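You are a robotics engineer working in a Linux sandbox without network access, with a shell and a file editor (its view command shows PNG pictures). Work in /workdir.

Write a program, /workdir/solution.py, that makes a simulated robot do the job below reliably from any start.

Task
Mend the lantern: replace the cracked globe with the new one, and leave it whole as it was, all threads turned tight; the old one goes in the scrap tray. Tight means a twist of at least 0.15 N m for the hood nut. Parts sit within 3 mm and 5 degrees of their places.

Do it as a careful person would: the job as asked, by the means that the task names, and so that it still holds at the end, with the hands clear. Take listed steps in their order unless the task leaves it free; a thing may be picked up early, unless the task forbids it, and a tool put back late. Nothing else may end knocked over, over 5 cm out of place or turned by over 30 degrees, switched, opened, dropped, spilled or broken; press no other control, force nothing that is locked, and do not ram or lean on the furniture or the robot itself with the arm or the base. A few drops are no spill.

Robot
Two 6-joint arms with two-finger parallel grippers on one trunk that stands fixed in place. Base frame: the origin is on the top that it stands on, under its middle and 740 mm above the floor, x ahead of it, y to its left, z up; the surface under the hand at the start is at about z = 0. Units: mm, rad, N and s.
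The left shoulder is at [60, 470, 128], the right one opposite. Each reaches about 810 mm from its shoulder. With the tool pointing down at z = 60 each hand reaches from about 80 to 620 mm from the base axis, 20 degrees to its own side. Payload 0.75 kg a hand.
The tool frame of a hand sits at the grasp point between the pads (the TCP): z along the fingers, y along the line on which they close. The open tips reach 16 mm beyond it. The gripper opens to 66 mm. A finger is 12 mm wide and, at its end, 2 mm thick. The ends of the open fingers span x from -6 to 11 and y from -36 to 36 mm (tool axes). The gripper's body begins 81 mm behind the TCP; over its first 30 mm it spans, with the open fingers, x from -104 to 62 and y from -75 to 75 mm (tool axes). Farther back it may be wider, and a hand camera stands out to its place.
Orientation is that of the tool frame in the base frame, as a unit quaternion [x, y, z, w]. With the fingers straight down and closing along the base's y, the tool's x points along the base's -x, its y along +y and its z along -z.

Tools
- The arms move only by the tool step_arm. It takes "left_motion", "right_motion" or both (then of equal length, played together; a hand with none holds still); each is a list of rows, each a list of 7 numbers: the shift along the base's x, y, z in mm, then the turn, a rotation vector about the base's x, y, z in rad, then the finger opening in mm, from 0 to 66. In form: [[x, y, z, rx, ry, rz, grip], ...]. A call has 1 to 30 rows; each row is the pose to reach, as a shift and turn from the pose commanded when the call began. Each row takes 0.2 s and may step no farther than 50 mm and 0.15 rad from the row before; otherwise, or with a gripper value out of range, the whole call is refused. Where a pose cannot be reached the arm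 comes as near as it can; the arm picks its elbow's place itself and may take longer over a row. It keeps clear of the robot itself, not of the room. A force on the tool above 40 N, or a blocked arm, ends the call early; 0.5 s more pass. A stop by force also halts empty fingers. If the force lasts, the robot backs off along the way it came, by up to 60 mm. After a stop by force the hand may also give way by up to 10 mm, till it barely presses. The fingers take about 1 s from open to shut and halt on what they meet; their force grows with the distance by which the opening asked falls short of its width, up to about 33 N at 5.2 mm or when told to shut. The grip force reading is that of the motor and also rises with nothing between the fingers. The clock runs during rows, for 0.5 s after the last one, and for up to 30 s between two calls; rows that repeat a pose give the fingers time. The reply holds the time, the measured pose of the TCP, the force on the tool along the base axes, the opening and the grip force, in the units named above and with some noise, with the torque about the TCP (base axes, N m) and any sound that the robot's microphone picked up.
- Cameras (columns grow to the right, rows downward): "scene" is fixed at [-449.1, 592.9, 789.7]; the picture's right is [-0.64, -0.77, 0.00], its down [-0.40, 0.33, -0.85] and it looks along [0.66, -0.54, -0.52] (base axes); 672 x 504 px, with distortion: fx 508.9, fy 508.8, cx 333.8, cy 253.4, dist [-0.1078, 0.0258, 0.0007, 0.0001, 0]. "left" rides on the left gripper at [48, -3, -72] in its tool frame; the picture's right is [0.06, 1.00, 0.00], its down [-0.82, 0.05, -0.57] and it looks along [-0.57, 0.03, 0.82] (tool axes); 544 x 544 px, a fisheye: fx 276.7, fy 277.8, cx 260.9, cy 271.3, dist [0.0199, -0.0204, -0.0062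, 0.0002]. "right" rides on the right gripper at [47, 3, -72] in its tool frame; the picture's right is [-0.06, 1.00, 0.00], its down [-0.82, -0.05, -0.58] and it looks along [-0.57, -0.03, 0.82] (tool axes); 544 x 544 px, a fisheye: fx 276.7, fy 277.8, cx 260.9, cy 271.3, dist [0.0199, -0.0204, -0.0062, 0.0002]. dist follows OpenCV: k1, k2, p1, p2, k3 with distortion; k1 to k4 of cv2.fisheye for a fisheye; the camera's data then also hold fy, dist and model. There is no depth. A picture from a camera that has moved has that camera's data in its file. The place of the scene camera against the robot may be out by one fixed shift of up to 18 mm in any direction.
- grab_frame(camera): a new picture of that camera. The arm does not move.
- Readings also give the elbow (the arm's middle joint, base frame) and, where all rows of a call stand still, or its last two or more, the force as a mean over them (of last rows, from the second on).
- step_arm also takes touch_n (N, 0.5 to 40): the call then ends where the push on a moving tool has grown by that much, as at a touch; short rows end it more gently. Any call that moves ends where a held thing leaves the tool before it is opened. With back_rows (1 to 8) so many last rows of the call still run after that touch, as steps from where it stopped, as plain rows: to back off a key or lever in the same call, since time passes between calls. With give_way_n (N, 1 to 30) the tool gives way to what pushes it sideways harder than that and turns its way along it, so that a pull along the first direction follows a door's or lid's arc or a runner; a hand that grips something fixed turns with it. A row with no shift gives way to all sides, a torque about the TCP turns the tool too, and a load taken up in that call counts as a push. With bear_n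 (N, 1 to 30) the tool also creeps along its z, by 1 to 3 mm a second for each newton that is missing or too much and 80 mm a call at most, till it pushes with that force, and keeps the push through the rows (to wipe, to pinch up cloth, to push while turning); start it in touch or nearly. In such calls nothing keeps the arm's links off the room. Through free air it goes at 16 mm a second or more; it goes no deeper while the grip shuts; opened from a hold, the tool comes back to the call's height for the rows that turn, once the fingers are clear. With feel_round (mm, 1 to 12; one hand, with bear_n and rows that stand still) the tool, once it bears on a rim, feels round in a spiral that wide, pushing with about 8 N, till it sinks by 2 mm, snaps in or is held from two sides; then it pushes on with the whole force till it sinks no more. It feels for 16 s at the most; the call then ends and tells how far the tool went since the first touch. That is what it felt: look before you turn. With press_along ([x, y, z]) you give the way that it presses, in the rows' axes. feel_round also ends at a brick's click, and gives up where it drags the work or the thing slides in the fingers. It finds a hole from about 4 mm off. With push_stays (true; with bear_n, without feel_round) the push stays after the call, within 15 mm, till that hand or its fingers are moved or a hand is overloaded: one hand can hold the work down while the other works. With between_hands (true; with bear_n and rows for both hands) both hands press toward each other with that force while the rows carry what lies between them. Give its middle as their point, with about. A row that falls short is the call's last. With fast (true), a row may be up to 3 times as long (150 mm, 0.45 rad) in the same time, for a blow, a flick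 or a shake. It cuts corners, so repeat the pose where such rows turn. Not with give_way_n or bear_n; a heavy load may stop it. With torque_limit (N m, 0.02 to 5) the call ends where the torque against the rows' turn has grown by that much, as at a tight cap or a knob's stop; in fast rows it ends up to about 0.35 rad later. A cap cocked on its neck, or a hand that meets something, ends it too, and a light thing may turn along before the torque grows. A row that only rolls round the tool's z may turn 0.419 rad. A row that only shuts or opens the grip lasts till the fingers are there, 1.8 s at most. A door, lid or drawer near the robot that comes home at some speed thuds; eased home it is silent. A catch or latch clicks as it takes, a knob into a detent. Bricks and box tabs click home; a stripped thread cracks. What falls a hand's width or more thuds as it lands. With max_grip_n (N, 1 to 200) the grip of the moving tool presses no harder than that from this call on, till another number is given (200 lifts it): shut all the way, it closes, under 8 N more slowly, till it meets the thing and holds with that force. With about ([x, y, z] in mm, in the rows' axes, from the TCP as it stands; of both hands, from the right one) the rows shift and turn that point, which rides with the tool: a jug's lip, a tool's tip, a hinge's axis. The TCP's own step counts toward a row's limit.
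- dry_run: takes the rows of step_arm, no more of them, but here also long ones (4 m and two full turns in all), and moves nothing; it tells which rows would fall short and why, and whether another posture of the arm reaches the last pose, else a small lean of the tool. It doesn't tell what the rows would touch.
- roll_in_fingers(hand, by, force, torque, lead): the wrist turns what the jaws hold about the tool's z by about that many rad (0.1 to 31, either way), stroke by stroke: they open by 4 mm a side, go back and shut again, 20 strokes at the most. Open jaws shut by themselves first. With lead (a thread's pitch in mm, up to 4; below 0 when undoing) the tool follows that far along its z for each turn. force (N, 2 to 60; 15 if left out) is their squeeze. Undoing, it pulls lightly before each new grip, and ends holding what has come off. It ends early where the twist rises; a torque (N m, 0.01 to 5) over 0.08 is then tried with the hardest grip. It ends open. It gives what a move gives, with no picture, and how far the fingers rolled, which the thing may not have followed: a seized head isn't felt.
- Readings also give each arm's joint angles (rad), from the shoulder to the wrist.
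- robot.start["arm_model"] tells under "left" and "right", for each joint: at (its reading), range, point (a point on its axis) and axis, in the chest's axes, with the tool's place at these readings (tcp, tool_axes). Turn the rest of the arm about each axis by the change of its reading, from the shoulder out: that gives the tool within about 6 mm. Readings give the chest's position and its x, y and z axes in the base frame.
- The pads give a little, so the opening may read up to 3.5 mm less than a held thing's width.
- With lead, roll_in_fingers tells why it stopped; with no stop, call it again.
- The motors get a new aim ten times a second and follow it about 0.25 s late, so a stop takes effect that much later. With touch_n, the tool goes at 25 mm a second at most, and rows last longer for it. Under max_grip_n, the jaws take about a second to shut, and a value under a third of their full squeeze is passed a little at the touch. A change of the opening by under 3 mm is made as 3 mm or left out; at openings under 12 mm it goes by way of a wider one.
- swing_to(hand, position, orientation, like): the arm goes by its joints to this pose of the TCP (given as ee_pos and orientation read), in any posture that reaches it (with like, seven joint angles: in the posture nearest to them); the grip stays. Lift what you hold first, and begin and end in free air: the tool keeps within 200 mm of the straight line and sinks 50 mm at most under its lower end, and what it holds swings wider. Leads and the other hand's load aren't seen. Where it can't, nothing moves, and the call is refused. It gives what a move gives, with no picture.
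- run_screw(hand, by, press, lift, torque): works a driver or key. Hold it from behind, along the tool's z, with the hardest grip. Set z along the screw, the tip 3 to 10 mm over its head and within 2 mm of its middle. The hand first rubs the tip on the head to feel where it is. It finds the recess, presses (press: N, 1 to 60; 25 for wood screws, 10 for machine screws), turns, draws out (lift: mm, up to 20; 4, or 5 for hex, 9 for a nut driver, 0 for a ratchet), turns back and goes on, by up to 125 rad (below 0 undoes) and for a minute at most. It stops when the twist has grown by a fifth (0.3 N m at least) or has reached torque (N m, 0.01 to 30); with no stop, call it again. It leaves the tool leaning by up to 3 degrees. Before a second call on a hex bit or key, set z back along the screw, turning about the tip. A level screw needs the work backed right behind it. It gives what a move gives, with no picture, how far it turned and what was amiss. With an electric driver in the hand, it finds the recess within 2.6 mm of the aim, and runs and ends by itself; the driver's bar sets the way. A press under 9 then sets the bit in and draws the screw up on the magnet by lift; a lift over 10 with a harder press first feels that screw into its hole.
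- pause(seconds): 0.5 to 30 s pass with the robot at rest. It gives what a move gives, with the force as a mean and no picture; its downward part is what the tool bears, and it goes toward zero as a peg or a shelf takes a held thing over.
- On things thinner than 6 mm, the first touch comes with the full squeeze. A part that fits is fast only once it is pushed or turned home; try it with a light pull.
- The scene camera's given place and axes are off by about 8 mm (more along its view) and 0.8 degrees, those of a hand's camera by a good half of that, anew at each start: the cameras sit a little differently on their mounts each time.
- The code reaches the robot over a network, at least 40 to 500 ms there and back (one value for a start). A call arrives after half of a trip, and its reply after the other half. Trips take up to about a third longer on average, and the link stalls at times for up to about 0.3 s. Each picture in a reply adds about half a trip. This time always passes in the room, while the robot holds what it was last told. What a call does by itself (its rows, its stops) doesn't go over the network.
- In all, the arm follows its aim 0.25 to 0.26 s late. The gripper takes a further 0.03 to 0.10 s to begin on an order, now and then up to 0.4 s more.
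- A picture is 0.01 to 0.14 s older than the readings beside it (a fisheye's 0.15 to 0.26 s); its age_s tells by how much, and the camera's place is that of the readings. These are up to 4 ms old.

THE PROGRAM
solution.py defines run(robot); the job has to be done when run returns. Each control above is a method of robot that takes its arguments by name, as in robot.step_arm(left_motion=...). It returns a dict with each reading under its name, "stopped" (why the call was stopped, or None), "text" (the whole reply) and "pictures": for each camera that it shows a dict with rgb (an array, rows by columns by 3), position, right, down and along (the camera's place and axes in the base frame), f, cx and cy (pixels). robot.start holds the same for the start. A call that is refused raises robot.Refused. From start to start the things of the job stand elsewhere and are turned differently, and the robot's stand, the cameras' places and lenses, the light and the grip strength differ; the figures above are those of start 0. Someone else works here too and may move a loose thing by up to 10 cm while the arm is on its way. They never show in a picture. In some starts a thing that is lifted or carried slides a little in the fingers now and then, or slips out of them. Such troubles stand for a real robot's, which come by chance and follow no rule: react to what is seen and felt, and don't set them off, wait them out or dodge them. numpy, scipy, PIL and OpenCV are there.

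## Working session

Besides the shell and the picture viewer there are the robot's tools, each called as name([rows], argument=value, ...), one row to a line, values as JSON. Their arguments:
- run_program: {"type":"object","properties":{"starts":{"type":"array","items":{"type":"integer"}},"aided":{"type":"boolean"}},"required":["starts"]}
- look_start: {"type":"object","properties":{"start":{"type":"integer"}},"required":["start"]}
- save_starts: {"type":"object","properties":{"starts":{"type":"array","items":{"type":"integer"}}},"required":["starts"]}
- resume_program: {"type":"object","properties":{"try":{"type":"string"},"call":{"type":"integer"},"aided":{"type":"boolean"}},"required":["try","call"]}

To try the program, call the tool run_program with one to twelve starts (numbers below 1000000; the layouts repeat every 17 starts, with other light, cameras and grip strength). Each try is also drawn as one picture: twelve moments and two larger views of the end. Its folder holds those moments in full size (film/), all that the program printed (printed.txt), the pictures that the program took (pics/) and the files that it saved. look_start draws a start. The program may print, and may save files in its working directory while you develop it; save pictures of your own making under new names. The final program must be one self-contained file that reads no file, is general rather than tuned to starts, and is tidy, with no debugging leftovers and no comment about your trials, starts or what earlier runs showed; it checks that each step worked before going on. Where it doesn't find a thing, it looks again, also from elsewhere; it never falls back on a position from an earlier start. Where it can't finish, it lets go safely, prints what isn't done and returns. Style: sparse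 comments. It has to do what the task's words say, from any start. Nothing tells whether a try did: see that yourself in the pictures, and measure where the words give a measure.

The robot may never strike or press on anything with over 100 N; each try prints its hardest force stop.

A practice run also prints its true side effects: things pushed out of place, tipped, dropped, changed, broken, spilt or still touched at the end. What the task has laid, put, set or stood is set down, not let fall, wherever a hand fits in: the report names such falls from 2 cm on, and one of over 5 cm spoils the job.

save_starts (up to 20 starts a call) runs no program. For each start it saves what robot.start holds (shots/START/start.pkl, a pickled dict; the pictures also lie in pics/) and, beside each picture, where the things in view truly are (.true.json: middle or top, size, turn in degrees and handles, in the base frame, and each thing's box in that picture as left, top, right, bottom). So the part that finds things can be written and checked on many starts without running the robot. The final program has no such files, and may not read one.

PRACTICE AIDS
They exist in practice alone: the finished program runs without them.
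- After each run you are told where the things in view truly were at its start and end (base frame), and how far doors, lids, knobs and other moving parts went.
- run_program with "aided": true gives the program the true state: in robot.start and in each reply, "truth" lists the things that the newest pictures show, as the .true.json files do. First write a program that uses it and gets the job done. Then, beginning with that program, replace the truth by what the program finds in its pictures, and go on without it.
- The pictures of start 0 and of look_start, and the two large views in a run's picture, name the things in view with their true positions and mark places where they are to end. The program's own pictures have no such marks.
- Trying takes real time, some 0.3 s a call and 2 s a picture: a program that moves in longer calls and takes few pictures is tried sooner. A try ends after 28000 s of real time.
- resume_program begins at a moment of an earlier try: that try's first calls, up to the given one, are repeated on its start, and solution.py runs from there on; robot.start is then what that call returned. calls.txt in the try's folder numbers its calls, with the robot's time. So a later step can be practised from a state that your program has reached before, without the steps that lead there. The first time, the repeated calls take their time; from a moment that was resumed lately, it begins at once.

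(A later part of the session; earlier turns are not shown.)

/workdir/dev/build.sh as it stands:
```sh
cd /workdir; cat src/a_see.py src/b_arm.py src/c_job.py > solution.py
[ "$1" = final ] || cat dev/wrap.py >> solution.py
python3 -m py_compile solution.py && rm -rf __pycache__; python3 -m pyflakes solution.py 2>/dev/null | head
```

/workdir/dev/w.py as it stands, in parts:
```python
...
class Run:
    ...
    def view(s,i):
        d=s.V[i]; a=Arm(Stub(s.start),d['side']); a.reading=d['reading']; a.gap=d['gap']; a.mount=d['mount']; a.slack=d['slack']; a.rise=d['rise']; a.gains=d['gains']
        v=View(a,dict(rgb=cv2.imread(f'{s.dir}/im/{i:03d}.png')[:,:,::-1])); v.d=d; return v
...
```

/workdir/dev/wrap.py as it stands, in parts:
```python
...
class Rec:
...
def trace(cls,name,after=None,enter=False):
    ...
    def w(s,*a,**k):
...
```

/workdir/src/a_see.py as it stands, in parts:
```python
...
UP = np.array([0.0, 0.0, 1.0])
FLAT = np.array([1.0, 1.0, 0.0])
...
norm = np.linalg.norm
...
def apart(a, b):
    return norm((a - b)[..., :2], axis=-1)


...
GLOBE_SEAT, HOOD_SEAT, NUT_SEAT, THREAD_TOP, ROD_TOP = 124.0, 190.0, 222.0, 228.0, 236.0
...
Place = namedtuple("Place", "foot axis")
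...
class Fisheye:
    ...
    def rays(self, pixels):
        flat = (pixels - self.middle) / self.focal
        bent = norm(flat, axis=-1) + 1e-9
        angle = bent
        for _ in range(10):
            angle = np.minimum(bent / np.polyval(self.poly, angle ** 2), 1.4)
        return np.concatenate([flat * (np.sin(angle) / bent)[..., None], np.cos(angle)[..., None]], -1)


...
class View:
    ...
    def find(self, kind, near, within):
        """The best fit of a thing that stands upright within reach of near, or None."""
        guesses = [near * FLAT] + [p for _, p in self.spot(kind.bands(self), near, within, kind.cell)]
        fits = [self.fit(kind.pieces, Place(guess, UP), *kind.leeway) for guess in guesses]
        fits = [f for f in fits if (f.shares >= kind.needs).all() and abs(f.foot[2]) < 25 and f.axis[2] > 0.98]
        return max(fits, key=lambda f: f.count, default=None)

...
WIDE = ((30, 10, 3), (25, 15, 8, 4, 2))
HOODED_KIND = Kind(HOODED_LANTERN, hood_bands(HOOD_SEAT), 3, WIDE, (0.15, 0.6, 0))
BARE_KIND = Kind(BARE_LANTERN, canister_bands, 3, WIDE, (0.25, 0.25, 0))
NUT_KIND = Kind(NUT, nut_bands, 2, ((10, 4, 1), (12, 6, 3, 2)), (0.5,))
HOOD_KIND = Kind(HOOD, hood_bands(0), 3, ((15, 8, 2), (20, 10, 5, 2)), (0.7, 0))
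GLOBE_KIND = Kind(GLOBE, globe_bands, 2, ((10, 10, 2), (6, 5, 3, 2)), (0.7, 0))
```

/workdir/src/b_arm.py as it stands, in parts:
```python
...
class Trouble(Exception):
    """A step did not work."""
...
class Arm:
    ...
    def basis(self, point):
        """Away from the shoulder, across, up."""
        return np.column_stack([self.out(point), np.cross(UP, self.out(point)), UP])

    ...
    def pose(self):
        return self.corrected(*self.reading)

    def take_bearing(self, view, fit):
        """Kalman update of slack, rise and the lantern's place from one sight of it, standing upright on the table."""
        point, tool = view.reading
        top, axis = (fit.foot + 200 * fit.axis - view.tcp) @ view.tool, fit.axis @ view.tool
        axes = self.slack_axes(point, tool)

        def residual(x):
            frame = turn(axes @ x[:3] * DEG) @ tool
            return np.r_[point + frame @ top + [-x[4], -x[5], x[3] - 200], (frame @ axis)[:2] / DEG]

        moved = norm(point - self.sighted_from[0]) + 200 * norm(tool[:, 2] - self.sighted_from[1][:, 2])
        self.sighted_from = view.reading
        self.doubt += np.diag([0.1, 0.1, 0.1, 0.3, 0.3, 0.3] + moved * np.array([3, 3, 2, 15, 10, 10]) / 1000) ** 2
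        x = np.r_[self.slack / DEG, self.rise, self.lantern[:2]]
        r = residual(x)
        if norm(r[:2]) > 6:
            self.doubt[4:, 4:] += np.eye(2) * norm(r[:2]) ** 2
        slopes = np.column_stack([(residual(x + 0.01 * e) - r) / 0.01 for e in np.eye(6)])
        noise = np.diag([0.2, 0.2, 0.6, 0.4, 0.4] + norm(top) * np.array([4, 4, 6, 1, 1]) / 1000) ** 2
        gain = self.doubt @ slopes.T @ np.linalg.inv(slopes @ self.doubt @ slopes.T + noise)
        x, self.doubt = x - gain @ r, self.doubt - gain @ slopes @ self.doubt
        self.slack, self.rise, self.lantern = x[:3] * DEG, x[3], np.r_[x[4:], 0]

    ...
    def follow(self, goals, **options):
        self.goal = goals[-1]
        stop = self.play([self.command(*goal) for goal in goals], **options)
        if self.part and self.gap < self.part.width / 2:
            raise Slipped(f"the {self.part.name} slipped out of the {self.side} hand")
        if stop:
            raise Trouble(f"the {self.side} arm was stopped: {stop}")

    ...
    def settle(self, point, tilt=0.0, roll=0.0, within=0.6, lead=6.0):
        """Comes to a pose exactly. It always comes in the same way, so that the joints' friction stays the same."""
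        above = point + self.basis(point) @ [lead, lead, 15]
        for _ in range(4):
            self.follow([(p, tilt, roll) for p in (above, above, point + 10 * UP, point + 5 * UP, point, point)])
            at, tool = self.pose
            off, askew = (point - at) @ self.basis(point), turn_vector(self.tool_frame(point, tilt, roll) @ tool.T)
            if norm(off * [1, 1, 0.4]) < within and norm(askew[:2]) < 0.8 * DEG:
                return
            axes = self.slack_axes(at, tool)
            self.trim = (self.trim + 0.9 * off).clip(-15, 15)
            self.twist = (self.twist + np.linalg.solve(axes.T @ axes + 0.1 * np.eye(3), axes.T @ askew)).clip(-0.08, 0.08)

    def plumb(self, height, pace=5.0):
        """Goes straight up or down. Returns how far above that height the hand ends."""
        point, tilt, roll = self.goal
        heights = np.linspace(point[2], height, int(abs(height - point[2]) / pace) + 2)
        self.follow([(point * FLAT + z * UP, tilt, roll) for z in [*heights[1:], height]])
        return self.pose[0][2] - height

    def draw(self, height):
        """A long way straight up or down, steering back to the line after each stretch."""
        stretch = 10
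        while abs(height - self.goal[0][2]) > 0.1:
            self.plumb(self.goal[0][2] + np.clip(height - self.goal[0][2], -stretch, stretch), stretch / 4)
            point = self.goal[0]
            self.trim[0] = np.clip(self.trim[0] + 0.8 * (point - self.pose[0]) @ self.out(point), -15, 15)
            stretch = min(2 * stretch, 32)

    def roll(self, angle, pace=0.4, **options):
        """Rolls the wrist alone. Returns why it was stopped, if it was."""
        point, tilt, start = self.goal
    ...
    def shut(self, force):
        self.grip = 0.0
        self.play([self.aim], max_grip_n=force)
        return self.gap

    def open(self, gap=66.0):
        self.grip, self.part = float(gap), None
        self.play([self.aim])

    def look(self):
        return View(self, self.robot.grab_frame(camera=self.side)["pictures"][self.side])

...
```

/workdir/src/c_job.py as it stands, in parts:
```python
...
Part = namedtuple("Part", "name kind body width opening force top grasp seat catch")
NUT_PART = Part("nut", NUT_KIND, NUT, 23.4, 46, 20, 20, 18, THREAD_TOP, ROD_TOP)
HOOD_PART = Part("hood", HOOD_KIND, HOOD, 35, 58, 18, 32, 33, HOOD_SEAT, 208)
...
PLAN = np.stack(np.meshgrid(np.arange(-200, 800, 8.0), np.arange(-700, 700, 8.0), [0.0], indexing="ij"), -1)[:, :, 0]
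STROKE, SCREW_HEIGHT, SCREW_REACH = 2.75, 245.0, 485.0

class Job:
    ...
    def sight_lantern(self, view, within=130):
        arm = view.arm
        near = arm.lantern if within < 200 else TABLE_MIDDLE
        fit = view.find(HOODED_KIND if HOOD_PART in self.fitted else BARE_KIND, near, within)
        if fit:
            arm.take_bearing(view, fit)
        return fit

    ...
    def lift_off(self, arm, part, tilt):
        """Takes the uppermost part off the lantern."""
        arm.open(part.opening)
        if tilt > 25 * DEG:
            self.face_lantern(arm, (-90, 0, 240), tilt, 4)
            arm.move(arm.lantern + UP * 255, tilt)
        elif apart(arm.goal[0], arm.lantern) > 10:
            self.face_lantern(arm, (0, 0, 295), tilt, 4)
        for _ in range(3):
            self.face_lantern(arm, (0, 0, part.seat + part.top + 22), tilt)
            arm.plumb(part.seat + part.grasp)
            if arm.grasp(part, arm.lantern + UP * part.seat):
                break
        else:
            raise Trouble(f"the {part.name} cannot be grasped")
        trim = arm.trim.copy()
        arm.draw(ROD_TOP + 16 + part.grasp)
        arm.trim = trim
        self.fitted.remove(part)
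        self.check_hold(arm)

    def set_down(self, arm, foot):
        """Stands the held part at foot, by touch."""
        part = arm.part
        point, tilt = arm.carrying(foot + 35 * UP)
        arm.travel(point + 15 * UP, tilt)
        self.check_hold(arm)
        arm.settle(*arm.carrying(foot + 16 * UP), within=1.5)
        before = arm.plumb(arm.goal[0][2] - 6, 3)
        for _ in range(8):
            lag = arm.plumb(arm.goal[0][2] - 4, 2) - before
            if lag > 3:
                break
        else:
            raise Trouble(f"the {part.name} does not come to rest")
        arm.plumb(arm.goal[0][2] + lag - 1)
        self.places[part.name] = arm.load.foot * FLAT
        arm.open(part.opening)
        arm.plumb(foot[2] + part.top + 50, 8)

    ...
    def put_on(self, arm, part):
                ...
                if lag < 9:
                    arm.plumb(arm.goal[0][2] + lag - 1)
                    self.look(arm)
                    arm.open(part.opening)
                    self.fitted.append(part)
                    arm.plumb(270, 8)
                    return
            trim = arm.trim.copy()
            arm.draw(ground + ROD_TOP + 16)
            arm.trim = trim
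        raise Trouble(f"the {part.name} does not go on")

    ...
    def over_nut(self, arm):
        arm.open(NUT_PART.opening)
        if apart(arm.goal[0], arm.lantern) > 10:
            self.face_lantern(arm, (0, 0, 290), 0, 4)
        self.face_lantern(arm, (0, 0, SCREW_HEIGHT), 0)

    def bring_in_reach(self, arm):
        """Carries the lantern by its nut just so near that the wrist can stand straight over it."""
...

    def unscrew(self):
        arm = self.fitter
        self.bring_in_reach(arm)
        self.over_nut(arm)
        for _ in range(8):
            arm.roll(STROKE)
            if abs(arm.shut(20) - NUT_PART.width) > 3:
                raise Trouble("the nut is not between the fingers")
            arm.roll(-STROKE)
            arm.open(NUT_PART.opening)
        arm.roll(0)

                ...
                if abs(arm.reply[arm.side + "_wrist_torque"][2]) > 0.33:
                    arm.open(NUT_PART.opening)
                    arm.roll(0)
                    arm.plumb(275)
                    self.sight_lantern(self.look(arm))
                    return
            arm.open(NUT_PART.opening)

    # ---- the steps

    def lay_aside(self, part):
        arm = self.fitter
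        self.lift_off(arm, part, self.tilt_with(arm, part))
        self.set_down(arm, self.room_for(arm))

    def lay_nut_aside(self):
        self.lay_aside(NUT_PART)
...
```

View /workdir/view/a.png

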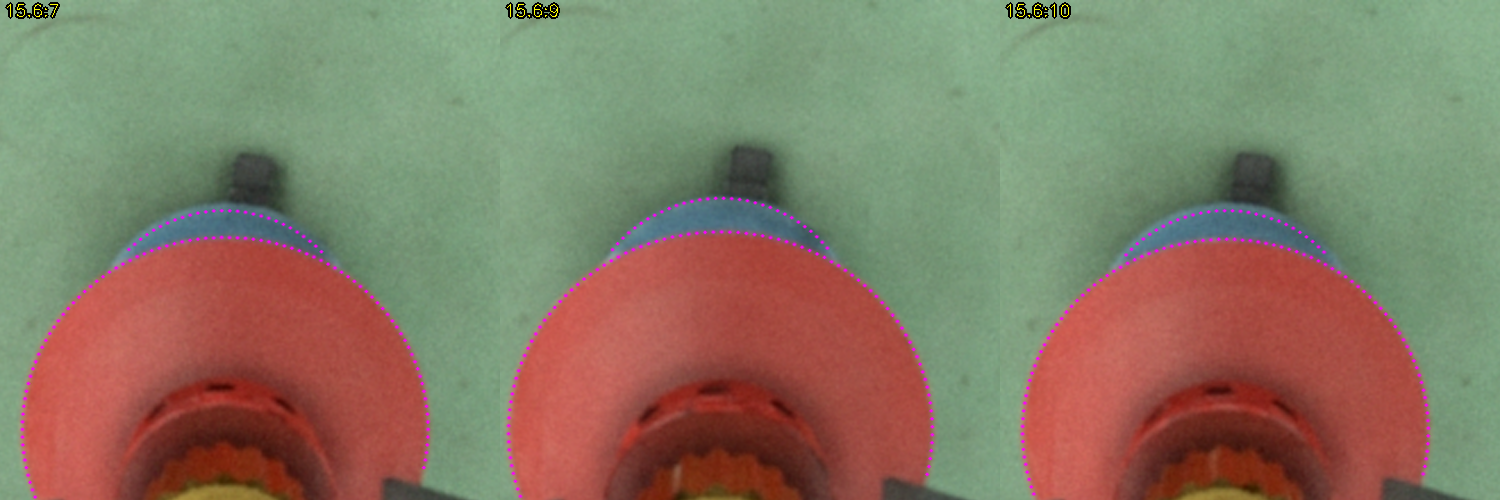

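```bash
cd /workdir; python3 - <<'EOF'
def sub(f,*pairs):
    s=open(f).read()
    for a,b in zip(pairs[::2],pairs[1::2]):
        assert s.count(a)==1,(s.count(a),a)
        s=s.replace(a,b)
    open(f,'w').write(s)
open('dev/ed.py','w').write('''def sub(f,*pairs):
    f='/workdir/src/'+f+'.py' if '/' not in f else f; s=open(f).read()
    for a,b in zip(pairs[::2],pairs[1::2]):
        assert s.count(a)==1,(s.count(a),a)
        s=s.replace(a,b)
    open(f,'w').write(s)
def between(f,a,b,new):
    f='/workdir/src/'+f+'.py'; s=open(f).read(); i=s.index(a); j=s.index(b,i) if b else len(s)
    open(f,'w').write(s[:i]+new+s[j:])
''')
exec(open('dev/ed.py').read())
sub('a_see','(f.shares >= kind.needs).all() and','(f.shares >= kind.needs).all(1).any() and',
 'WIDE, (0.15, 0.6, 0))','WIDE, [(0, 0.6, 0)])','WIDE, (0.25, 0.25, 0))','WIDE, [(0.25, 0.25, 0), (0, 0.1, 0.55)])',
 '(12, 6, 3, 2)), (0.5,))','(12, 6, 3, 2)), [(0.5,)])','(20, 10, 5, 2)), (0.7, 0))','(20, 10, 5, 2)), [(0.7, 0)])','(6, 5, 3, 2)), (0.7, 0))','(6, 5, 3, 2)), [(0.7, 0)])')
sub('b_arm','noise = np.diag([0.2, 0.2, 0.6, 0.4, 0.4] + norm(top) * np.array([4, 4, 6, 1, 1]) / 1000) ** 2',
 'noise = np.diag([0.3, 0.3, 0.6, 0.4, 0.4] + (norm(top) / 100) ** 2 * np.array([0.5, 0.5, 0.7, 0.08, 0.08])) ** 2',
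 'for p in (above, above, point + 10','for p in (above, above, above, point + 10',
 'if norm(off * [1, 1, 0.4]) < within and','if norm(off[:2]) < within and abs(off[2]) < 2.5 + within and',
 '(self.trim + 0.9 * off)','(self.trim + off * [0.9, 0.8, 0.7])',
 '''    def plumb(self''','''    def nudge(self, point):
        """A small correction toward a point, without leaving it."""
        aimed, tilt, roll = self.goal
        self.trim = (self.trim + 0.7 * (aimed - self.pose[0]) @ self.basis(point)).clip(-15, 15)
        self.follow([(point, tilt, roll)] * 2)

    def plumb(self''',
 '''        stretch = 10
''','''        stretch, rising, trim = 10, height > self.goal[0][2], self.trim.copy()
        self.trim[0] += 2 * rising
''',
 '''            stretch = min(2 * stretch, 32)
''','''            stretch = min(2 * stretch, 32)
        if rising:
            self.trim = trim
''')
sub('c_job','2.75, 245.0, 485.0','2.75, 242.0, 485.0','46, 20, 20, 18, THREAD','46, 20, 20, 20, THREAD',
'''        fit = view.find(HOODED_KIND if HOOD_PART in self.fitted else BARE_KIND, near, within)
''','''        kind = HOODED_KIND if HOOD_PART in self.fitted else BARE_KIND
        fit = view.find(kind, near, within)
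        if fit and fit.shares[0] < 0.3:
            fit = view.fit(kind.pieces, Place((fit.foot + 200 * fit.axis) * FLAT, UP), (3, 0.5, 0.05), (6, 4, 2))
''',
'''        trim = arm.trim.copy()
        arm.draw(ROD_TOP + 16 + part.grasp)
        arm.trim = trim
''','''        arm.draw(ROD_TOP + 16 + part.grasp)
''',
'''            trim = arm.trim.copy()
            arm.draw(ground + ROD_TOP + 16)
            arm.trim = trim
''','''            arm.draw(ground + ROD_TOP + 16)
''',
'''        for _ in range(8):
            lag = arm.plumb(arm.goal[0][2] - 4, 2) - before
            if lag > 3:
''','''        for _ in range(10):
            lag = arm.plumb(arm.goal[0][2] - 3, 2) - before
            if lag > 2.2:
''',
'arm.plumb(arm.goal[0][2] + lag - 1)\n        self.places','arm.plumb(arm.goal[0][2] + lag + 1)\n        self.places',
'part.seat + part.top + 22), tilt)','part.seat + part.top + 26), tilt)')
between('c_job','    def unscrew(self)','    # ---- the steps','''    def grip_nut(self, arm, roll, force):
        """Rolls the open hand back, centres it on the nut and shuts it."""
        arm.roll(roll)
        if not self.sight_lantern(self.look(arm)) or apart(arm.lantern, arm.pose[0]) > 7:
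            raise Trouble("the lantern has moved from under the hand")
        point = arm.lantern + UP * SCREW_HEIGHT
        for _ in range(4):
            if norm((point - arm.pose[0]) * [1, 1, 0.6]) < 1.5:
                break
            arm.nudge(point)
        if abs(arm.shut(force) - NUT_PART.width) > 3:
            raise Trouble("the nut is not between the fingers")

    def unscrew(self):
        arm = self.fitter
        self.bring_in_reach(arm)
        self.over_nut(arm)
        for _ in range(8):
            self.grip_nut(arm, STROKE, 20)
            arm.roll(-STROKE)
            arm.open(NUT_PART.opening)
        arm.roll(0)

    def screw_on(self):
        arm = self.fitter
        self.over_nut(arm)
        for _ in range(6):
            self.grip_nut(arm, -STROKE, 12)
            arm.roll(STROKE)
            arm.open(NUT_PART.opening)
        for _ in range(2):
            self.grip_nut(arm, -STROKE, 20)
            for angle in np.arange(-STROKE + 0.25, STROKE, 0.25):
                arm.roll(angle, 0.13)
                if abs(arm.reply[arm.side + "_wrist_torque"][2]) > 0.33:
                    arm.open(NUT_PART.opening)
                    arm.roll(0)
                    arm.plumb(275)
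                    self.sight_lantern(self.look(arm))
                    return
            arm.open(NUT_PART.opening)

''')
EOF
bash dev/build.sh
cat > dev/tr.sh <<'EOF'
# usage: tr.sh RUN.START from to [pattern]
d=$(ls -d /workdir/runs/$(printf %03d ${1%.*})_start${1#*.}); awk -v a=$2 -v b=$3 '$1+0>=a && $1+0<=b' $d/trace.txt | grep -vE "> (travel|settle|tilt_with|room_for|lay_aside|put_back)" | grep -E "${4:-.}" | sed -E -e 's/ +/ /g' -e 's/\[ /[/g' -e 's/ \]/]/g' -e "s/ F \[[^]]*\]/${F:+&}/" -e 's/ #[0-9]+$//' -e 's/ r0.00//' -e 's/follow //' -e 's/goal //' | cut -c1-${W:-170}
EOF
```

```text
(no output)
```

run_program(starts=[5,1,6], aided=true)

```text
start 5: the program ran to its end; ended at 216 s after 127 calls; force stops 0; side effects: none; picture: runs/018_start5/film.png
truly, at the start (base frame, mm): canister lantern middle [256.0, -134.0, 118.0], turned -68.0 degrees; new globe middle [82.0, -221.0, 35.0], turned -15.0 degrees; lantern hood middle [243.0, -139.0, 206.0], turned -68.0 degrees; hood nut middle [243.0, -139.0, 232.0], turned -68.0 degrees; cracked globe middle [243.0, -139.0, 159.0], turned -68.0 degrees; scrap tray top [287.0, 79.0, 4.0], turned -122.0 degrees; leaflet middle [463.0, -509.0, 133.0], turned -93.0 degrees
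truly, at the end (base frame, mm): canister lantern middle [251.0, -132.0, 118.0], turned -59.0 degrees; new globe middle [82.0, -221.0, 35.0], turned -15.0 degrees; lantern hood middle [336.0, -155.0, 16.0], turned -73.0 degrees; hood nut middle [235.0, -319.0, 10.0], turned -101.0 degrees; cracked globe middle [239.0, -139.0, 159.0], turned -59.0 degrees; scrap tray top [287.0, 79.0, 4.0], turned -122.0 degrees; leaflet middle [463.0, -509.0, 133.0], turned -93.0 degrees; scrap tray middle [287.0, 79.0, 14.0], turned -122.0 degrees
FAILED Slipped('the hood slipped out of the right hand')
sim 216 real 310 calls 127 views 23

start 1: the program ran to its end; ended at 272 s after 160 calls; force stops 0; side effects: none; picture: runs/018_start1/film.png
truly, at the start (base frame, mm): canister lantern middle [266.0, -38.0, 118.0], turned -66.0 degrees; new globe middle [60.0, -262.0, 35.0], turned -72.0 degrees; lantern hood middle [253.0, -44.0, 206.0], turned -66.0 degrees; hood nut middle [253.0, -44.0, 232.0], turned -66.0 degrees; cracked globe middle [253.0, -44.0, 159.0], turned -66.0 degrees; scrap tray top [206.0, 161.0, 4.0], turned -93.0 degrees; leaflet middle [419.0, -385.0, 133.0], turned -82.0 degrees
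truly, at the end (base frame, mm): canister lantern middle [257.0, -27.0, 118.0], turned -40.0 degrees; new globe middle [60.0, -262.0, 35.0], turned -72.0 degrees; lantern hood middle [249.0, -37.0, 206.0], turned -38.0 degrees; hood nut middle [200.0, -209.0, 10.0], turned -84.0 degrees; cracked globe middle [249.0, -38.0, 159.0], turned -39.0 degrees; scrap tray top [206.0, 161.0, 4.0], turned -93.0 degrees; scrap tray middle [206.0, 161.0, 14.0], turned -93.0 degrees; leaflet middle [419.0, -385.0, 133.0], turned -82.0 degrees
FAILED Trouble('the hood cannot be grasped')
sim 272 real 363 calls 160 views 24

start 6: the program ran to its end; ended at 250 s after 155 calls; force stops 0; side effects: none; picture: runs/018_start6/film.png
truly, at the start (base frame, mm): canister lantern middle [252.0, -222.0, 118.0], turned -108.0 degrees; new globe middle [469.0, -336.0, 35.0], turned 136.0 degrees; lantern hood middle [238.0, -218.0, 206.0], turned -108.0 degrees; hood nut middle [238.0, -218.0, 232.0], turned -108.0 degrees; cracked globe middle [238.0, -218.0, 159.0], turned -108.0 degrees; scrap tray top [216.0, 54.0, 4.0], turned -13.0 degrees
truly, at the end (base frame, mm): canister lantern middle [254.0, -220.0, 118.0], turned -105.0 degrees; new globe middle [469.0, -336.0, 35.0], turned 136.0 degrees; lantern hood middle [339.0, -365.0, 16.0], turned -143.0 degrees; hood nut middle [417.0, -214.0, 10.0], turned -139.0 degrees; cracked globe middle [241.0, -218.0, 159.0], turned -105.0 degrees; scrap tray top [216.0, 54.0, 4.0], turned -13.0 degrees; scrap tray middle [216.0, 54.0, 14.0], turned -13.0 degrees
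FAILED Trouble('the lantern does not stay in place')
sim 250 real 375 calls 155 views 29
```

```bash
cd /workdir; bash dev/tr.sh 18.1 40 290 "roll|shut|take_bear|!!|> [a-z_]+ *$|hold" | sed -e 's/trim \[[^]]*\]//' -e 's/take_bearing r//' | head -70; echo; bash dev/tr.sh 18.5 203 220 | head -20
```

```text
 41.6  slack [-0.6 1.3 -0.9] rise -2.8 lantern [254.7 -44.8] true [253.0, -44.0, 159.0] tilt 0
 44.1  slack [-0.6 1.3 -0.9] rise -2.8 lantern [254.5 -44.7] true [253.0, -44.0, 159.0] tilt 0
 52.2  slack [-0.6 1.3 -0.9] rise -3.1 lantern [254.3 -44.9] true [253.0, -44.0, 159.0] tilt 0
 54.8 roll r [254.5 -44.7 242.] t0 r2.75 off [-1.4 -0.9 -0.2] rot [0.1 0.2 0.6]  gap 45.8 Tz 0.13
 54.8  slack [-0.6 1.3 -1.1] rise -3.1 lantern [254.7 -43.9] true [253.0, -44.0, 159.0] tilt 0
 61.3 shut r [254.7 -43.9 242.] t0 r2.75 off [2.2 0.8 1.2] rot [0.2 -1.1 -0.2]  gap 23.4 Tz 0.12
 65.4 roll r [254.7 -43.9 242.] t0 r-2.75 off [2.1 1.6 1.5] rot [0.3 -1. -1.]  gap 23.1 Tz -0.14
 70.8 roll r [254.7 -43.9 242.] t0 r2.75 off [1.1 1.3 1.] rot [0.1 -0.6 0.4]  gap 46.2 Tz 0.06
 70.8  slack [-0.4 1.1 -2.4] rise -3.2 lantern [252.4 -43.2] true [250.0, -43.0, 159.0] tilt 0
 77.3 shut r [252.4 -43.2 242.] t0 r2.75 off [-0.4 1.1 -1.9] rot [0.1 0.1 -0.5]  gap 24.1 Tz 0.02
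 81.5 roll r [252.4 -43.2 242.] t0 r-2.75 off [-1.8 1.2 -0.9] rot [-0.1 0.2 -1.4]  gap 24.1 Tz -0.13
 86.6 roll r [252.4 -43.2 242.] t0 r2.75 off [-2.3 2. 0.6] rot [0.1 0.2 0.6]  gap 46.2 Tz 0.06
 86.6  slack [-0.3 1.1 -2.5] rise -3.3 lantern [251.2 -43.7] true [249.0, -44.0, 159.0] tilt 0
 90.8 shut r [251.2 -43.7 242.] t0 r2.75 off [0.6 1.3 0.7] rot [0.2 -0.3 0.1]  gap 23.4 Tz 0.05
 94.9 roll r [251.2 -43.7 242.] t0 r-2.75 off [0.9 0.8 1.1] rot [0.3 -0.3 -1.]  gap 23.1 Tz -0.11
 100.4 roll r [251.2 -43.7 242.] t0 r2.75 off [1.3 0.1 2.6] rot [-0. -0.6 0.2]  gap 46.2 Tz 0.11
 100.4  slack [-0.3 1.1 -2.9] rise -3.3 lantern [250. -43.6] true [247.0, -43.0, 159.0] tilt 0
 105.6 shut r [250. -43.6 242.] t0 r2.75 off [-1. 0.9 1.5] rot [0. 0.2 -0.5]  gap 23.4 Tz -0.01
 109.8 roll r [250. -43.6 242.] t0 r-2.75 off [-0.9 0.4 2.2] rot [-0. 0.1 -1.6]  gap 23.1 Tz -0.08
 115.5 roll r [250. -43.6 242.] t0 r2.75 off [-0.6 0.9 3.7] rot [-0. -0.2 0.3]  gap 46.2 Tz 0.12
 115.5  slack [-0.3 1.1 -2.8] rise -3.3 lantern [249.5 -43.5] true [248.0, -43.0, 159.0] tilt 0
 119.8 shut r [249.5 -43.5 242.] t0 r2.75 off [0.9 0.8 -0.2] rot [-0.1 -0.4 -0.4]  gap 23.8 Tz 0.01
 123.9 roll r [249.5 -43.5 242.] t0 r-2.75 off [-0. 0.3 0.8] rot [0.1 -0.7 -1.2]  gap 23.4 Tz -0.1
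 129.2 roll r [249.5 -43.5 242.] t0 r2.75 off [-2. 0.5 0.2] rot [0. -0. 0.1]  gap 45.5 Tz 0.08
 129.2  slack [-0.2 1.1 -2.4] rise -3.3 lantern [249.1 -42.6] true [247.0, -42.0, 159.0] tilt 0
 133.4 shut r [249.1 -42.6 242.] t0 r2.75 off [0.9 1.6 1.8] rot [0. -0.6 -0.4]  gap 23.8 Tz -0.03
 137.5 roll r [249.1 -42.6 242.] t0 r-2.75 off [2.8 0.5 3.3] rot [0.1 -1.3 -1.2]  gap 23.1 Tz -0.14
 143.4 roll r [249.1 -42.6 242.] t0 r2.75 off [1.4 0.6 1.5] rot [-0. -0.7 0.1]  gap 46.2 Tz 0.12
 143.4  slack [-0.1 1.1 -2.1] rise -3.2 lantern [250. -39.4] true [248.0, -38.0, 159.0] tilt 0
 147.6 shut r [250. -39.4 242.] t0 r2.75 off [-0.3 -0.1 -0.2] rot [-0.1 -0.3 -0.6]  gap 23.4 Tz 0.0
 151.8 roll r [250. -39.4 242.] t0 r-2.75 off [0.3 1. 0.2] rot [0.1 -0.6 -1.2]  gap 23.1 Tz -0.06
 157.4 roll r [250. -39.4 242.] t0 r2.75 off [0.6 0.6 -0.3] rot [0.1 -0.6 0.3]  gap 46.2 Tz 0.09
 157.4  slack [-0.1 1. -2.1] rise -3.2 lantern [250.2 -38.2] true [248.0, -37.0, 159.0] tilt 0
 159.6 shut r [250. -39.4 242.] t0 r2.75 off [0.9 0.4 -0.3] rot [0. -0.7 -0.3]  gap 24.1 Tz 0.02
 163.7 roll r [250. -39.4 242.] t0 r-2.75 off [1.1 0.5 -0.3] rot [0.1 -0.8 -1.]  gap 24.1 Tz -0.07
 167.0 roll r [250. -39.4 242.] t0 off [0.4 -0.1 -0.1] rot [-0. -0.6 0.3]  gap 45.8 Tz 0.09
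 167.0 > lay_nut_aside 
 177.5  slack [-0.4 1.1 -2.1] rise -3.3 lantern [250.7 -37.7] true [248.0, -37.0, 159.0] tilt 0
 181.7 shut r [250.2 -38.2 248.] t0 off [-1. -0.1 -2.] rot [0.2 -0.1 0.2]  gap 23.1 Tz 0.15
 185.0 check_hold v18 Fit([251. -38.2 259.8] tilt[-1. -0.5] [0.59] n27) hold [0.2 0. 17.9] [0.3 0.5 -57.3]
 190.3 check_hold v19 Fit([201.3 -216.9 47.2] tilt[-1.7 -0.6] [0.91] n42) hold [-0.3 -0.1 18.6] [-0. 0.9 -57.3]
 207.8 > lay_hood_aside 
 214.0 !! text right hand out of reach, approached as far as the arm can: row 18 (row 18: joint 5 at its end (1 is at the shoulder); short by 5.0 mm and 0.0 rad)
 214.8 !! text right hand out of reach, approached as far as the arm can: row 1 (row 1: joint 5 at its end (1 is at the shoulder); short by 7.0 mm and 0.0 rad)
 215.7 !! text right hand out of reach, approached as far as the arm can: row 1 (row 1: joint 5 at its end (1 is at the shoulder); short by 8.0 mm and 0.017 rad)
 216.6 !! text right hand out of reach, approached as far as the arm can: row 1 (row 1: joint 5 at its end (1 is at the shoulder); short by 17.0 mm and 0.017 rad)
 217.5 !! text right hand out of reach, approached as far as the arm can: row 1 (row 1: joint 5 at its end (1 is at the shoulder); short by 16.0 mm and 0.017 rad)
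 217.5  slack [-0.5 1.2 -2.] rise -3.6 lantern [250.2 -37.8] true [249.0, -37.0, 159.0] tilt 0
 227.6  slack [-0.7 1.3 -2.] rise -3.4 lantern [250.7 -37.6] true [249.0, -37.0, 159.0] tilt 0
 233.1 shut r [250.2 -37.8 223.] t4 off [-1.9 -0. 14.9] rot [0. 0. -0.2]  gap 5.2 Tz 0.0
 245.3  slack [-0.8 1.3 -1.9] rise -3.3 lantern [250.9 -37.5] true [249.0, -37.0, 159.0] tilt 0
 251.3 shut r [250.7 -37.6 223.] t4 off [-1.9 0.1 14.7] rot [0.2 -0. -0.]  gap 5.2 Tz 0.07
 263.3  slack [-0.8 1.3 -1.9] rise -3.3 lantern [251. -37.5] true [249.0, -37.0, 159.0] tilt 0
 269.3 shut r [250.9 -37.5 223.] t4 off [-1.1 -0.1 14.] rot [0.2 0.1 -0.1]  gap 5.2 Tz 0.01

 205.2 r [235. -133.1 223.] t0 off [-1.8 -0.4 -0.7] rot [0.1 0.1 -0.2] trim [-2.2 -1.8 0.1] gap 58.2 Tz -0.02
 207.0 shut r [235. -133.1 223.] t0 off [-2. -0.7 -0.7] rot [0. 0.2 -0.1] trim [-2.2 -1.8 0.1] gap 35.0 Tz 0.02
 207.0 > draw 285.00 
 208.9 r [235. -133.1 233.] t0 off [-2.4 -0.7 -1.3] rot [0.1 0.3 -0.1] trim [-0.2 -1.8 0.1] gap 35.0 Tz 0.0
 210.8 r [235. -133.1 253.] t0 off [-1.2 -0.7 2.7] rot [-0. -0.2 -0.1] trim [1.7 -1.8 0.1] gap 35.0 Tz -0.03
 212.6 r [235. -133.1 285.] t0 off [0.2 -0.5 4.2] rot [-0. -0.2 -0.] trim [2.7 -1.8 0.1] gap 35.0 Tz 0.05
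 212.6 check_hold v22 Fit([236.3 -132.1 255.5] tilt[1. 4.] [0.9 0.88] n101) hold [-1.2 -0.1 33.7] [-4.2 0.9 -57.1]
 212.6 room_for [400. -212. 0.]
 212.6 > set_down R [400. -212. 0.] 
 216.3 !! step_arm stopped in row 9 (right hand): the held thing left the tool; the commanded pose is now the measured one None
 216.3 !! text heard: thud
 216.3 Traceback (most recent call last):
```

```bash
cd /workdir; bash dev/tr.sh 18.6 215 260 | head -50; python3 - <<'EOF'
exec(open('/workdir/dev/w.py').read().split("if __name__")[0])
for r in ('18.1','18.5','18.6'):
    R=Run(r); print(r,[(int(d['time']),d['truth']['lantern hood'][2],d['truth']['hood nut'][2],d['truth']['hood nut'][0][2]) for d in R.V[6:20]])
EOF
```

```text
 215.2 r [335. -364.4 31.3] t2 off [1.2 -0.3 -1.4] rot [-0. -0.3 -0.1] trim [2.1 -0.3 0.6] gap 34.2 Tz 0.13
 216.3 open r [335. -364.4 31.3] t2 off [-0.7 -0.6 -1.9] rot [-0.1 0. -0.] trim [2.1 -0.3 0.6] gap 58.2 Tz 0.02
 218.5 r [335. -364.4 82.] t2 off [-6.2 -0.3 -8.6] rot [-0.2 1.7 -0.2] trim [2.1 -0.3 0.6] gap 58.2 Tz 0.11
 218.5 > scrap_old_globe 
 218.5 > park R 
 222.1 r [307.5 -435.2 360.] t0 off [4. 0.1 3.7] rot [0. 1.4 -0.] trim [2.1 -0.3 0.6] gap 58.2 Tz -0.05
 222.1 tilt_with 1.19
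 222.1 > lift_off L cracked globe 1.19 
 222.8 open l [307.5 435.2 360.] t0 off [0.5 0.7 6.4] rot [0.4 0.8 -0.1] trim [0. 0. 0.] gap 65.9 Tz 0.02
 222.8 > face_lantern L (-90,0,240) 1.19 4 
 229.3 l [228.6 -128.4 255.] t68 off [0.5 0.1 0.1] rot [0.3 1.1 0.1] trim [0. 0. 0.] gap 65.9 Tz -0.03
 231.2 l [228.6 -128.4 240.] t68 off [1.2 1.7 -7.1] rot [0.2 1.9 0.5] trim [0. 0. 0.] gap 65.9 Tz -0.01
 233.2 l [228.6 -128.4 240.] t68 off [1.1 -0.1 -8.4] rot [0.4 0.5 0.6] trim [-1.1 -1.4 4.9] gap 65.9 Tz -0.03
 235.2 l [228.6 -128.4 240.] t68 off [0.2 -0.7 -1.2] rot [-0.2 -0.1 0.3] trim [-2. -1.3 10.8] gap 65.9 Tz 0.06
 235.2 find v24 BARE_KIND Fit([251.1 -217. -4.] tilt[-0.5 6.3] [0.59 0.32 0.61] n62)
 235.2 take_bearing l slack [1.3 2.5 0.3] rise 6.8 lantern [248.8 -190.5] true [241.0, -218.0, 159.0] tilt 0
 237.4 l [224. -104. 240.] t68 off [-0.7 -4.7 1.4] rot [-0. -0.1 -0.1] trim [-2. -1.3 10.8] gap 65.9 Tz 0.04
 239.3 l [224. -104. 240.] t68 off [-0.4 -1.4 1.6] rot [-0.1 -0.3 -0.1] trim [-1.4 2.5 9.8] gap 65.9 Tz 0.0
 239.3 find v25 BARE_KIND Fit([246.6 -195.8 -2.8] tilt[1. -3.3] [0.25 0.63 0.77] n71)
 239.3 take_bearing l slack [1.2 2.5 0.3] rise 8.0 lantern [249.6 -205.2] true [241.0, -218.0, 159.0] tilt 0
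 241.5 l [225.2 -118.5 240.] t68 off [-1.3 1.8 7.8] rot [0.1 -0.7 0.1] trim [-1.4 2.5 9.8] gap 65.9 Tz -0.05
 243.5 l [225.2 -118.5 240.] t68 off [-0. 0.1 3.4] rot [-0.1 -0.2 0.1] trim [-0.2 1.1 4.3] gap 65.9 Tz 0.0
 243.5 find v26 BARE_KIND Fit([249.2 -190.1 1.3] tilt[-0.2 0.3] [0.41 0.25 0.7] n54)
 243.5 take_bearing l slack [1.4 2.5 0.3] rise 7.5 lantern [248.4 -188.9] true [241.0, -218.0, 159.0] tilt 0
 245.7 l [223.7 -102.4 240.] t68 off [1.5 -2.7 -4.7] rot [-0.2 0.4 -0.1] trim [-0.2 1.1 4.3] gap 65.9 Tz 0.0
 247.7 l [223.7 -102.4 240.] t68 off [0.2 -0.4 -0.9] rot [-0.3 -0. 0.1] trim [-1.5 3.2 7.6] gap 65.9 Tz -0.03
 247.7 find v27 BARE_KIND Fit([244.7 -193. -0.6] tilt[1.4 -4.7] [0.27 0.61 0.9] n77)
 247.7 take_bearing l slack [1.3 2.5 0.2] rise 7.7 lantern [248.9 -207.5] true [241.0, -218.0, 159.0] tilt 0
 249.8 l [224.7 -120.8 240.] t68 off [-1.4 2.2 5.3] rot [0. -0.5 0.1] trim [-1.5 3.2 7.6] gap 65.9 Tz -0.03
 249.8 find v28 BARE_KIND Fit([248. -191.1 1.2] tilt[-0.4 0.5] [0.36 0.33 0.62] n55)
 249.8 take_bearing l slack [1.5 2.5 0.2] rise 7.3 lantern [246.7 -189.4] true [241.0, -218.0, 159.0] tilt 0
 249.8 Traceback (most recent call last):
18.1 [(41, -66.0, -66.0, 232.0), (44, -66.0, -66.0, 232.0), (52, -66.0, -66.0, 232.0), (54, -66.0, -66.0, 232.0), (70, -58.0, -110.0, 233.0), (86, -56.0, -155.0, 234.0), (100, -47.0, 153.0, 235.0), (115, -47.0, 108.0, 235.0), (129, -42.0, 66.0, 236.0), (143, -38.0, 9.0, 237.0), (157, -38.0, -32.0, 238.0), (177, -38.0, -78.0, 238.0), (185, -38.0, -79.0, 270.0), (190, -38.0, -84.0, 58.0)]
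18.5 [(39, -68.0, -68.0, 232.0), (42, -68.0, -68.0, 232.0), (48, -68.0, -68.0, 232.0), (50, -68.0, -68.0, 232.0), (62, -66.0, -112.0, 233.0), (76, -66.0, -158.0, 234.0), (91, -60.0, 151.0, 235.0), (103, -60.0, 107.0, 235.0), (115, -60.0, 62.0, 236.0), (126, -60.0, 15.0, 237.0), (138, -59.0, -31.0, 238.0), (156, -59.0, -76.0, 238.0), (164, -59.0, -77.0, 266.0), (169, -59.0, -102.0, 55.0)]
18.6 [(37, -108.0, -108.0, 232.0), (45, -108.0, -108.0, 232.0), (47, -108.0, -108.0, 232.0), (61, -108.0, -153.0, 233.0), (72, -108.0, 162.0, 234.0), (83, -105.0, 108.0, 235.0), (94, -105.0, 64.0, 235.0), (105, -105.0, 19.0, 236.0), (116, -105.0, -28.0, 237.0), (128, -105.0, -74.0, 238.0), (145, -105.0, -118.0, 238.0), (148, -105.0, -118.0, 238.0), (155, -105.0, -119.0, 263.0), (160, -105.0, -138.0, 62.0)]
```

```bash
cd /workdir; bash dev/tr.sh 18.1 205 232 | head -24; python3 dev/w.py 3,560,120,0,300 18.6:24,25,26
```

```text
 205.5 open r [199.8 -212.2 18.3] t0 off [1.9 -0.2 -1.8] rot [0.1 -0.6 0.] trim [4.2 -2.1 -1.2] gap 46.2 Tz -0.05
 207.8 r [199.8 -212.2 70.] t0 off [-5.8 -0.7 -8.2] rot [0.1 1.4 -0.2] trim [4.2 -2.1 -1.2] gap 46.2 Tz 0.04
 207.8 > lay_hood_aside 
 207.8 tilt_with 0.07
 207.8 > lift_off R hood 0.07 
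 209.7 open r [199.8 -212.2 70.] t0 off [-5. -0.2 -8.] rot [0.2 1.2 -0.2] trim [4.2 -2.1 -1.2] gap 58.1 Tz -0.04
 209.7 > face_lantern R (0,0,295) 0.07 4 
 214.0 !! text right hand out of reach, approached as far as the arm can: row 18 (row 18: joint 5 at its end (1 is at the shoulder); short by 5.0 mm and 0.0 rad)
 214.0 r [250.7 -37.7 310.] t4 off [-2.4 -4.1 8.2] rot [-0.1 0.9 -0.8] trim [4.2 -2.1 -1.2] gap 58.1 Tz -0.05
 214.8 !! text right hand out of reach, approached as far as the arm can: row 1 (row 1: joint 5 at its end (1 is at the shoulder); short by 7.0 mm and 0.0 rad)
 214.8 r [250.7 -37.7 295.] t4 off [-0.6 -1.6 23.] rot [-0.1 0.6 -0.2] trim [4.2 -2.1 -1.2] gap 58.1 Tz -0.04
 215.7 !! text right hand out of reach, approached as far as the arm can: row 1 (row 1: joint 5 at its end (1 is at the shoulder); short by 8.0 mm and 0.017 rad)
 215.7 r [250.7 -37.7 295.] t4 off [0.1 -1.1 21.9] rot [-0.1 0.7 -0.2] trim [4.7 -0.8 -15.] gap 58.1 Tz -0.07
 216.6 !! text right hand out of reach, approached as far as the arm can: row 1 (row 1: joint 5 at its end (1 is at the shoulder); short by 17.0 mm and 0.017 rad)
 216.6 r [250.7 -37.7 295.] t4 off [1.9 -0.1 21.1] rot [0. 0.4 0.1] trim [4.6 0. -15.] gap 58.1 Tz 0.02
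 217.5 !! text right hand out of reach, approached as far as the arm can: row 1 (row 1: joint 5 at its end (1 is at the shoulder); short by 16.0 mm and 0.017 rad)
 217.5 r [250.7 -37.7 295.] t4 off [0.8 0.9 22.7] rot [0. 0.4 0.1] trim [2.9 0.1 -15.] gap 58.1 Tz 0.05
 217.5 find v20 HOODED_KIND Fit([250. -40.1 0.7] tilt[0. 0.6] [0.7 1. 0.] n130)
 217.5 take_bearing r slack [-0.5 1.2 -2.] rise -3.6 lantern [250.2 -37.8] true [249.0, -37.0, 159.0] tilt 0
 217.5 > face_lantern R (0,0,248.00) 0.07 
 219.3 r [250.2 -37.8 263.] t4 off [1.5 0.8 16.1] rot [0.1 0.6 0.2] trim [2.3 -0.6 -15.] gap 58.1 Tz 0.03
 221.4 r [250.2 -37.8 248.] t4 off [1.9 4.3 16.4] rot [0. 0.6 0.5] trim [2.3 -0.6 -15.] gap 58.1 Tz 0.01
 223.5 r [250.2 -37.8 248.] t4 off [0.2 1.5 16.4] rot [-0. -0.3 0.1] trim [0.6 -4.1 -15.] gap 58.1 Tz -0.01
 225.5 r [250.2 -37.8 248.] t4 off [0.2 -0. 15.3] rot [0.2 0.4 0.] trim [0.4 -5.3 -15.] gap 58.1 Tz 0.02
```

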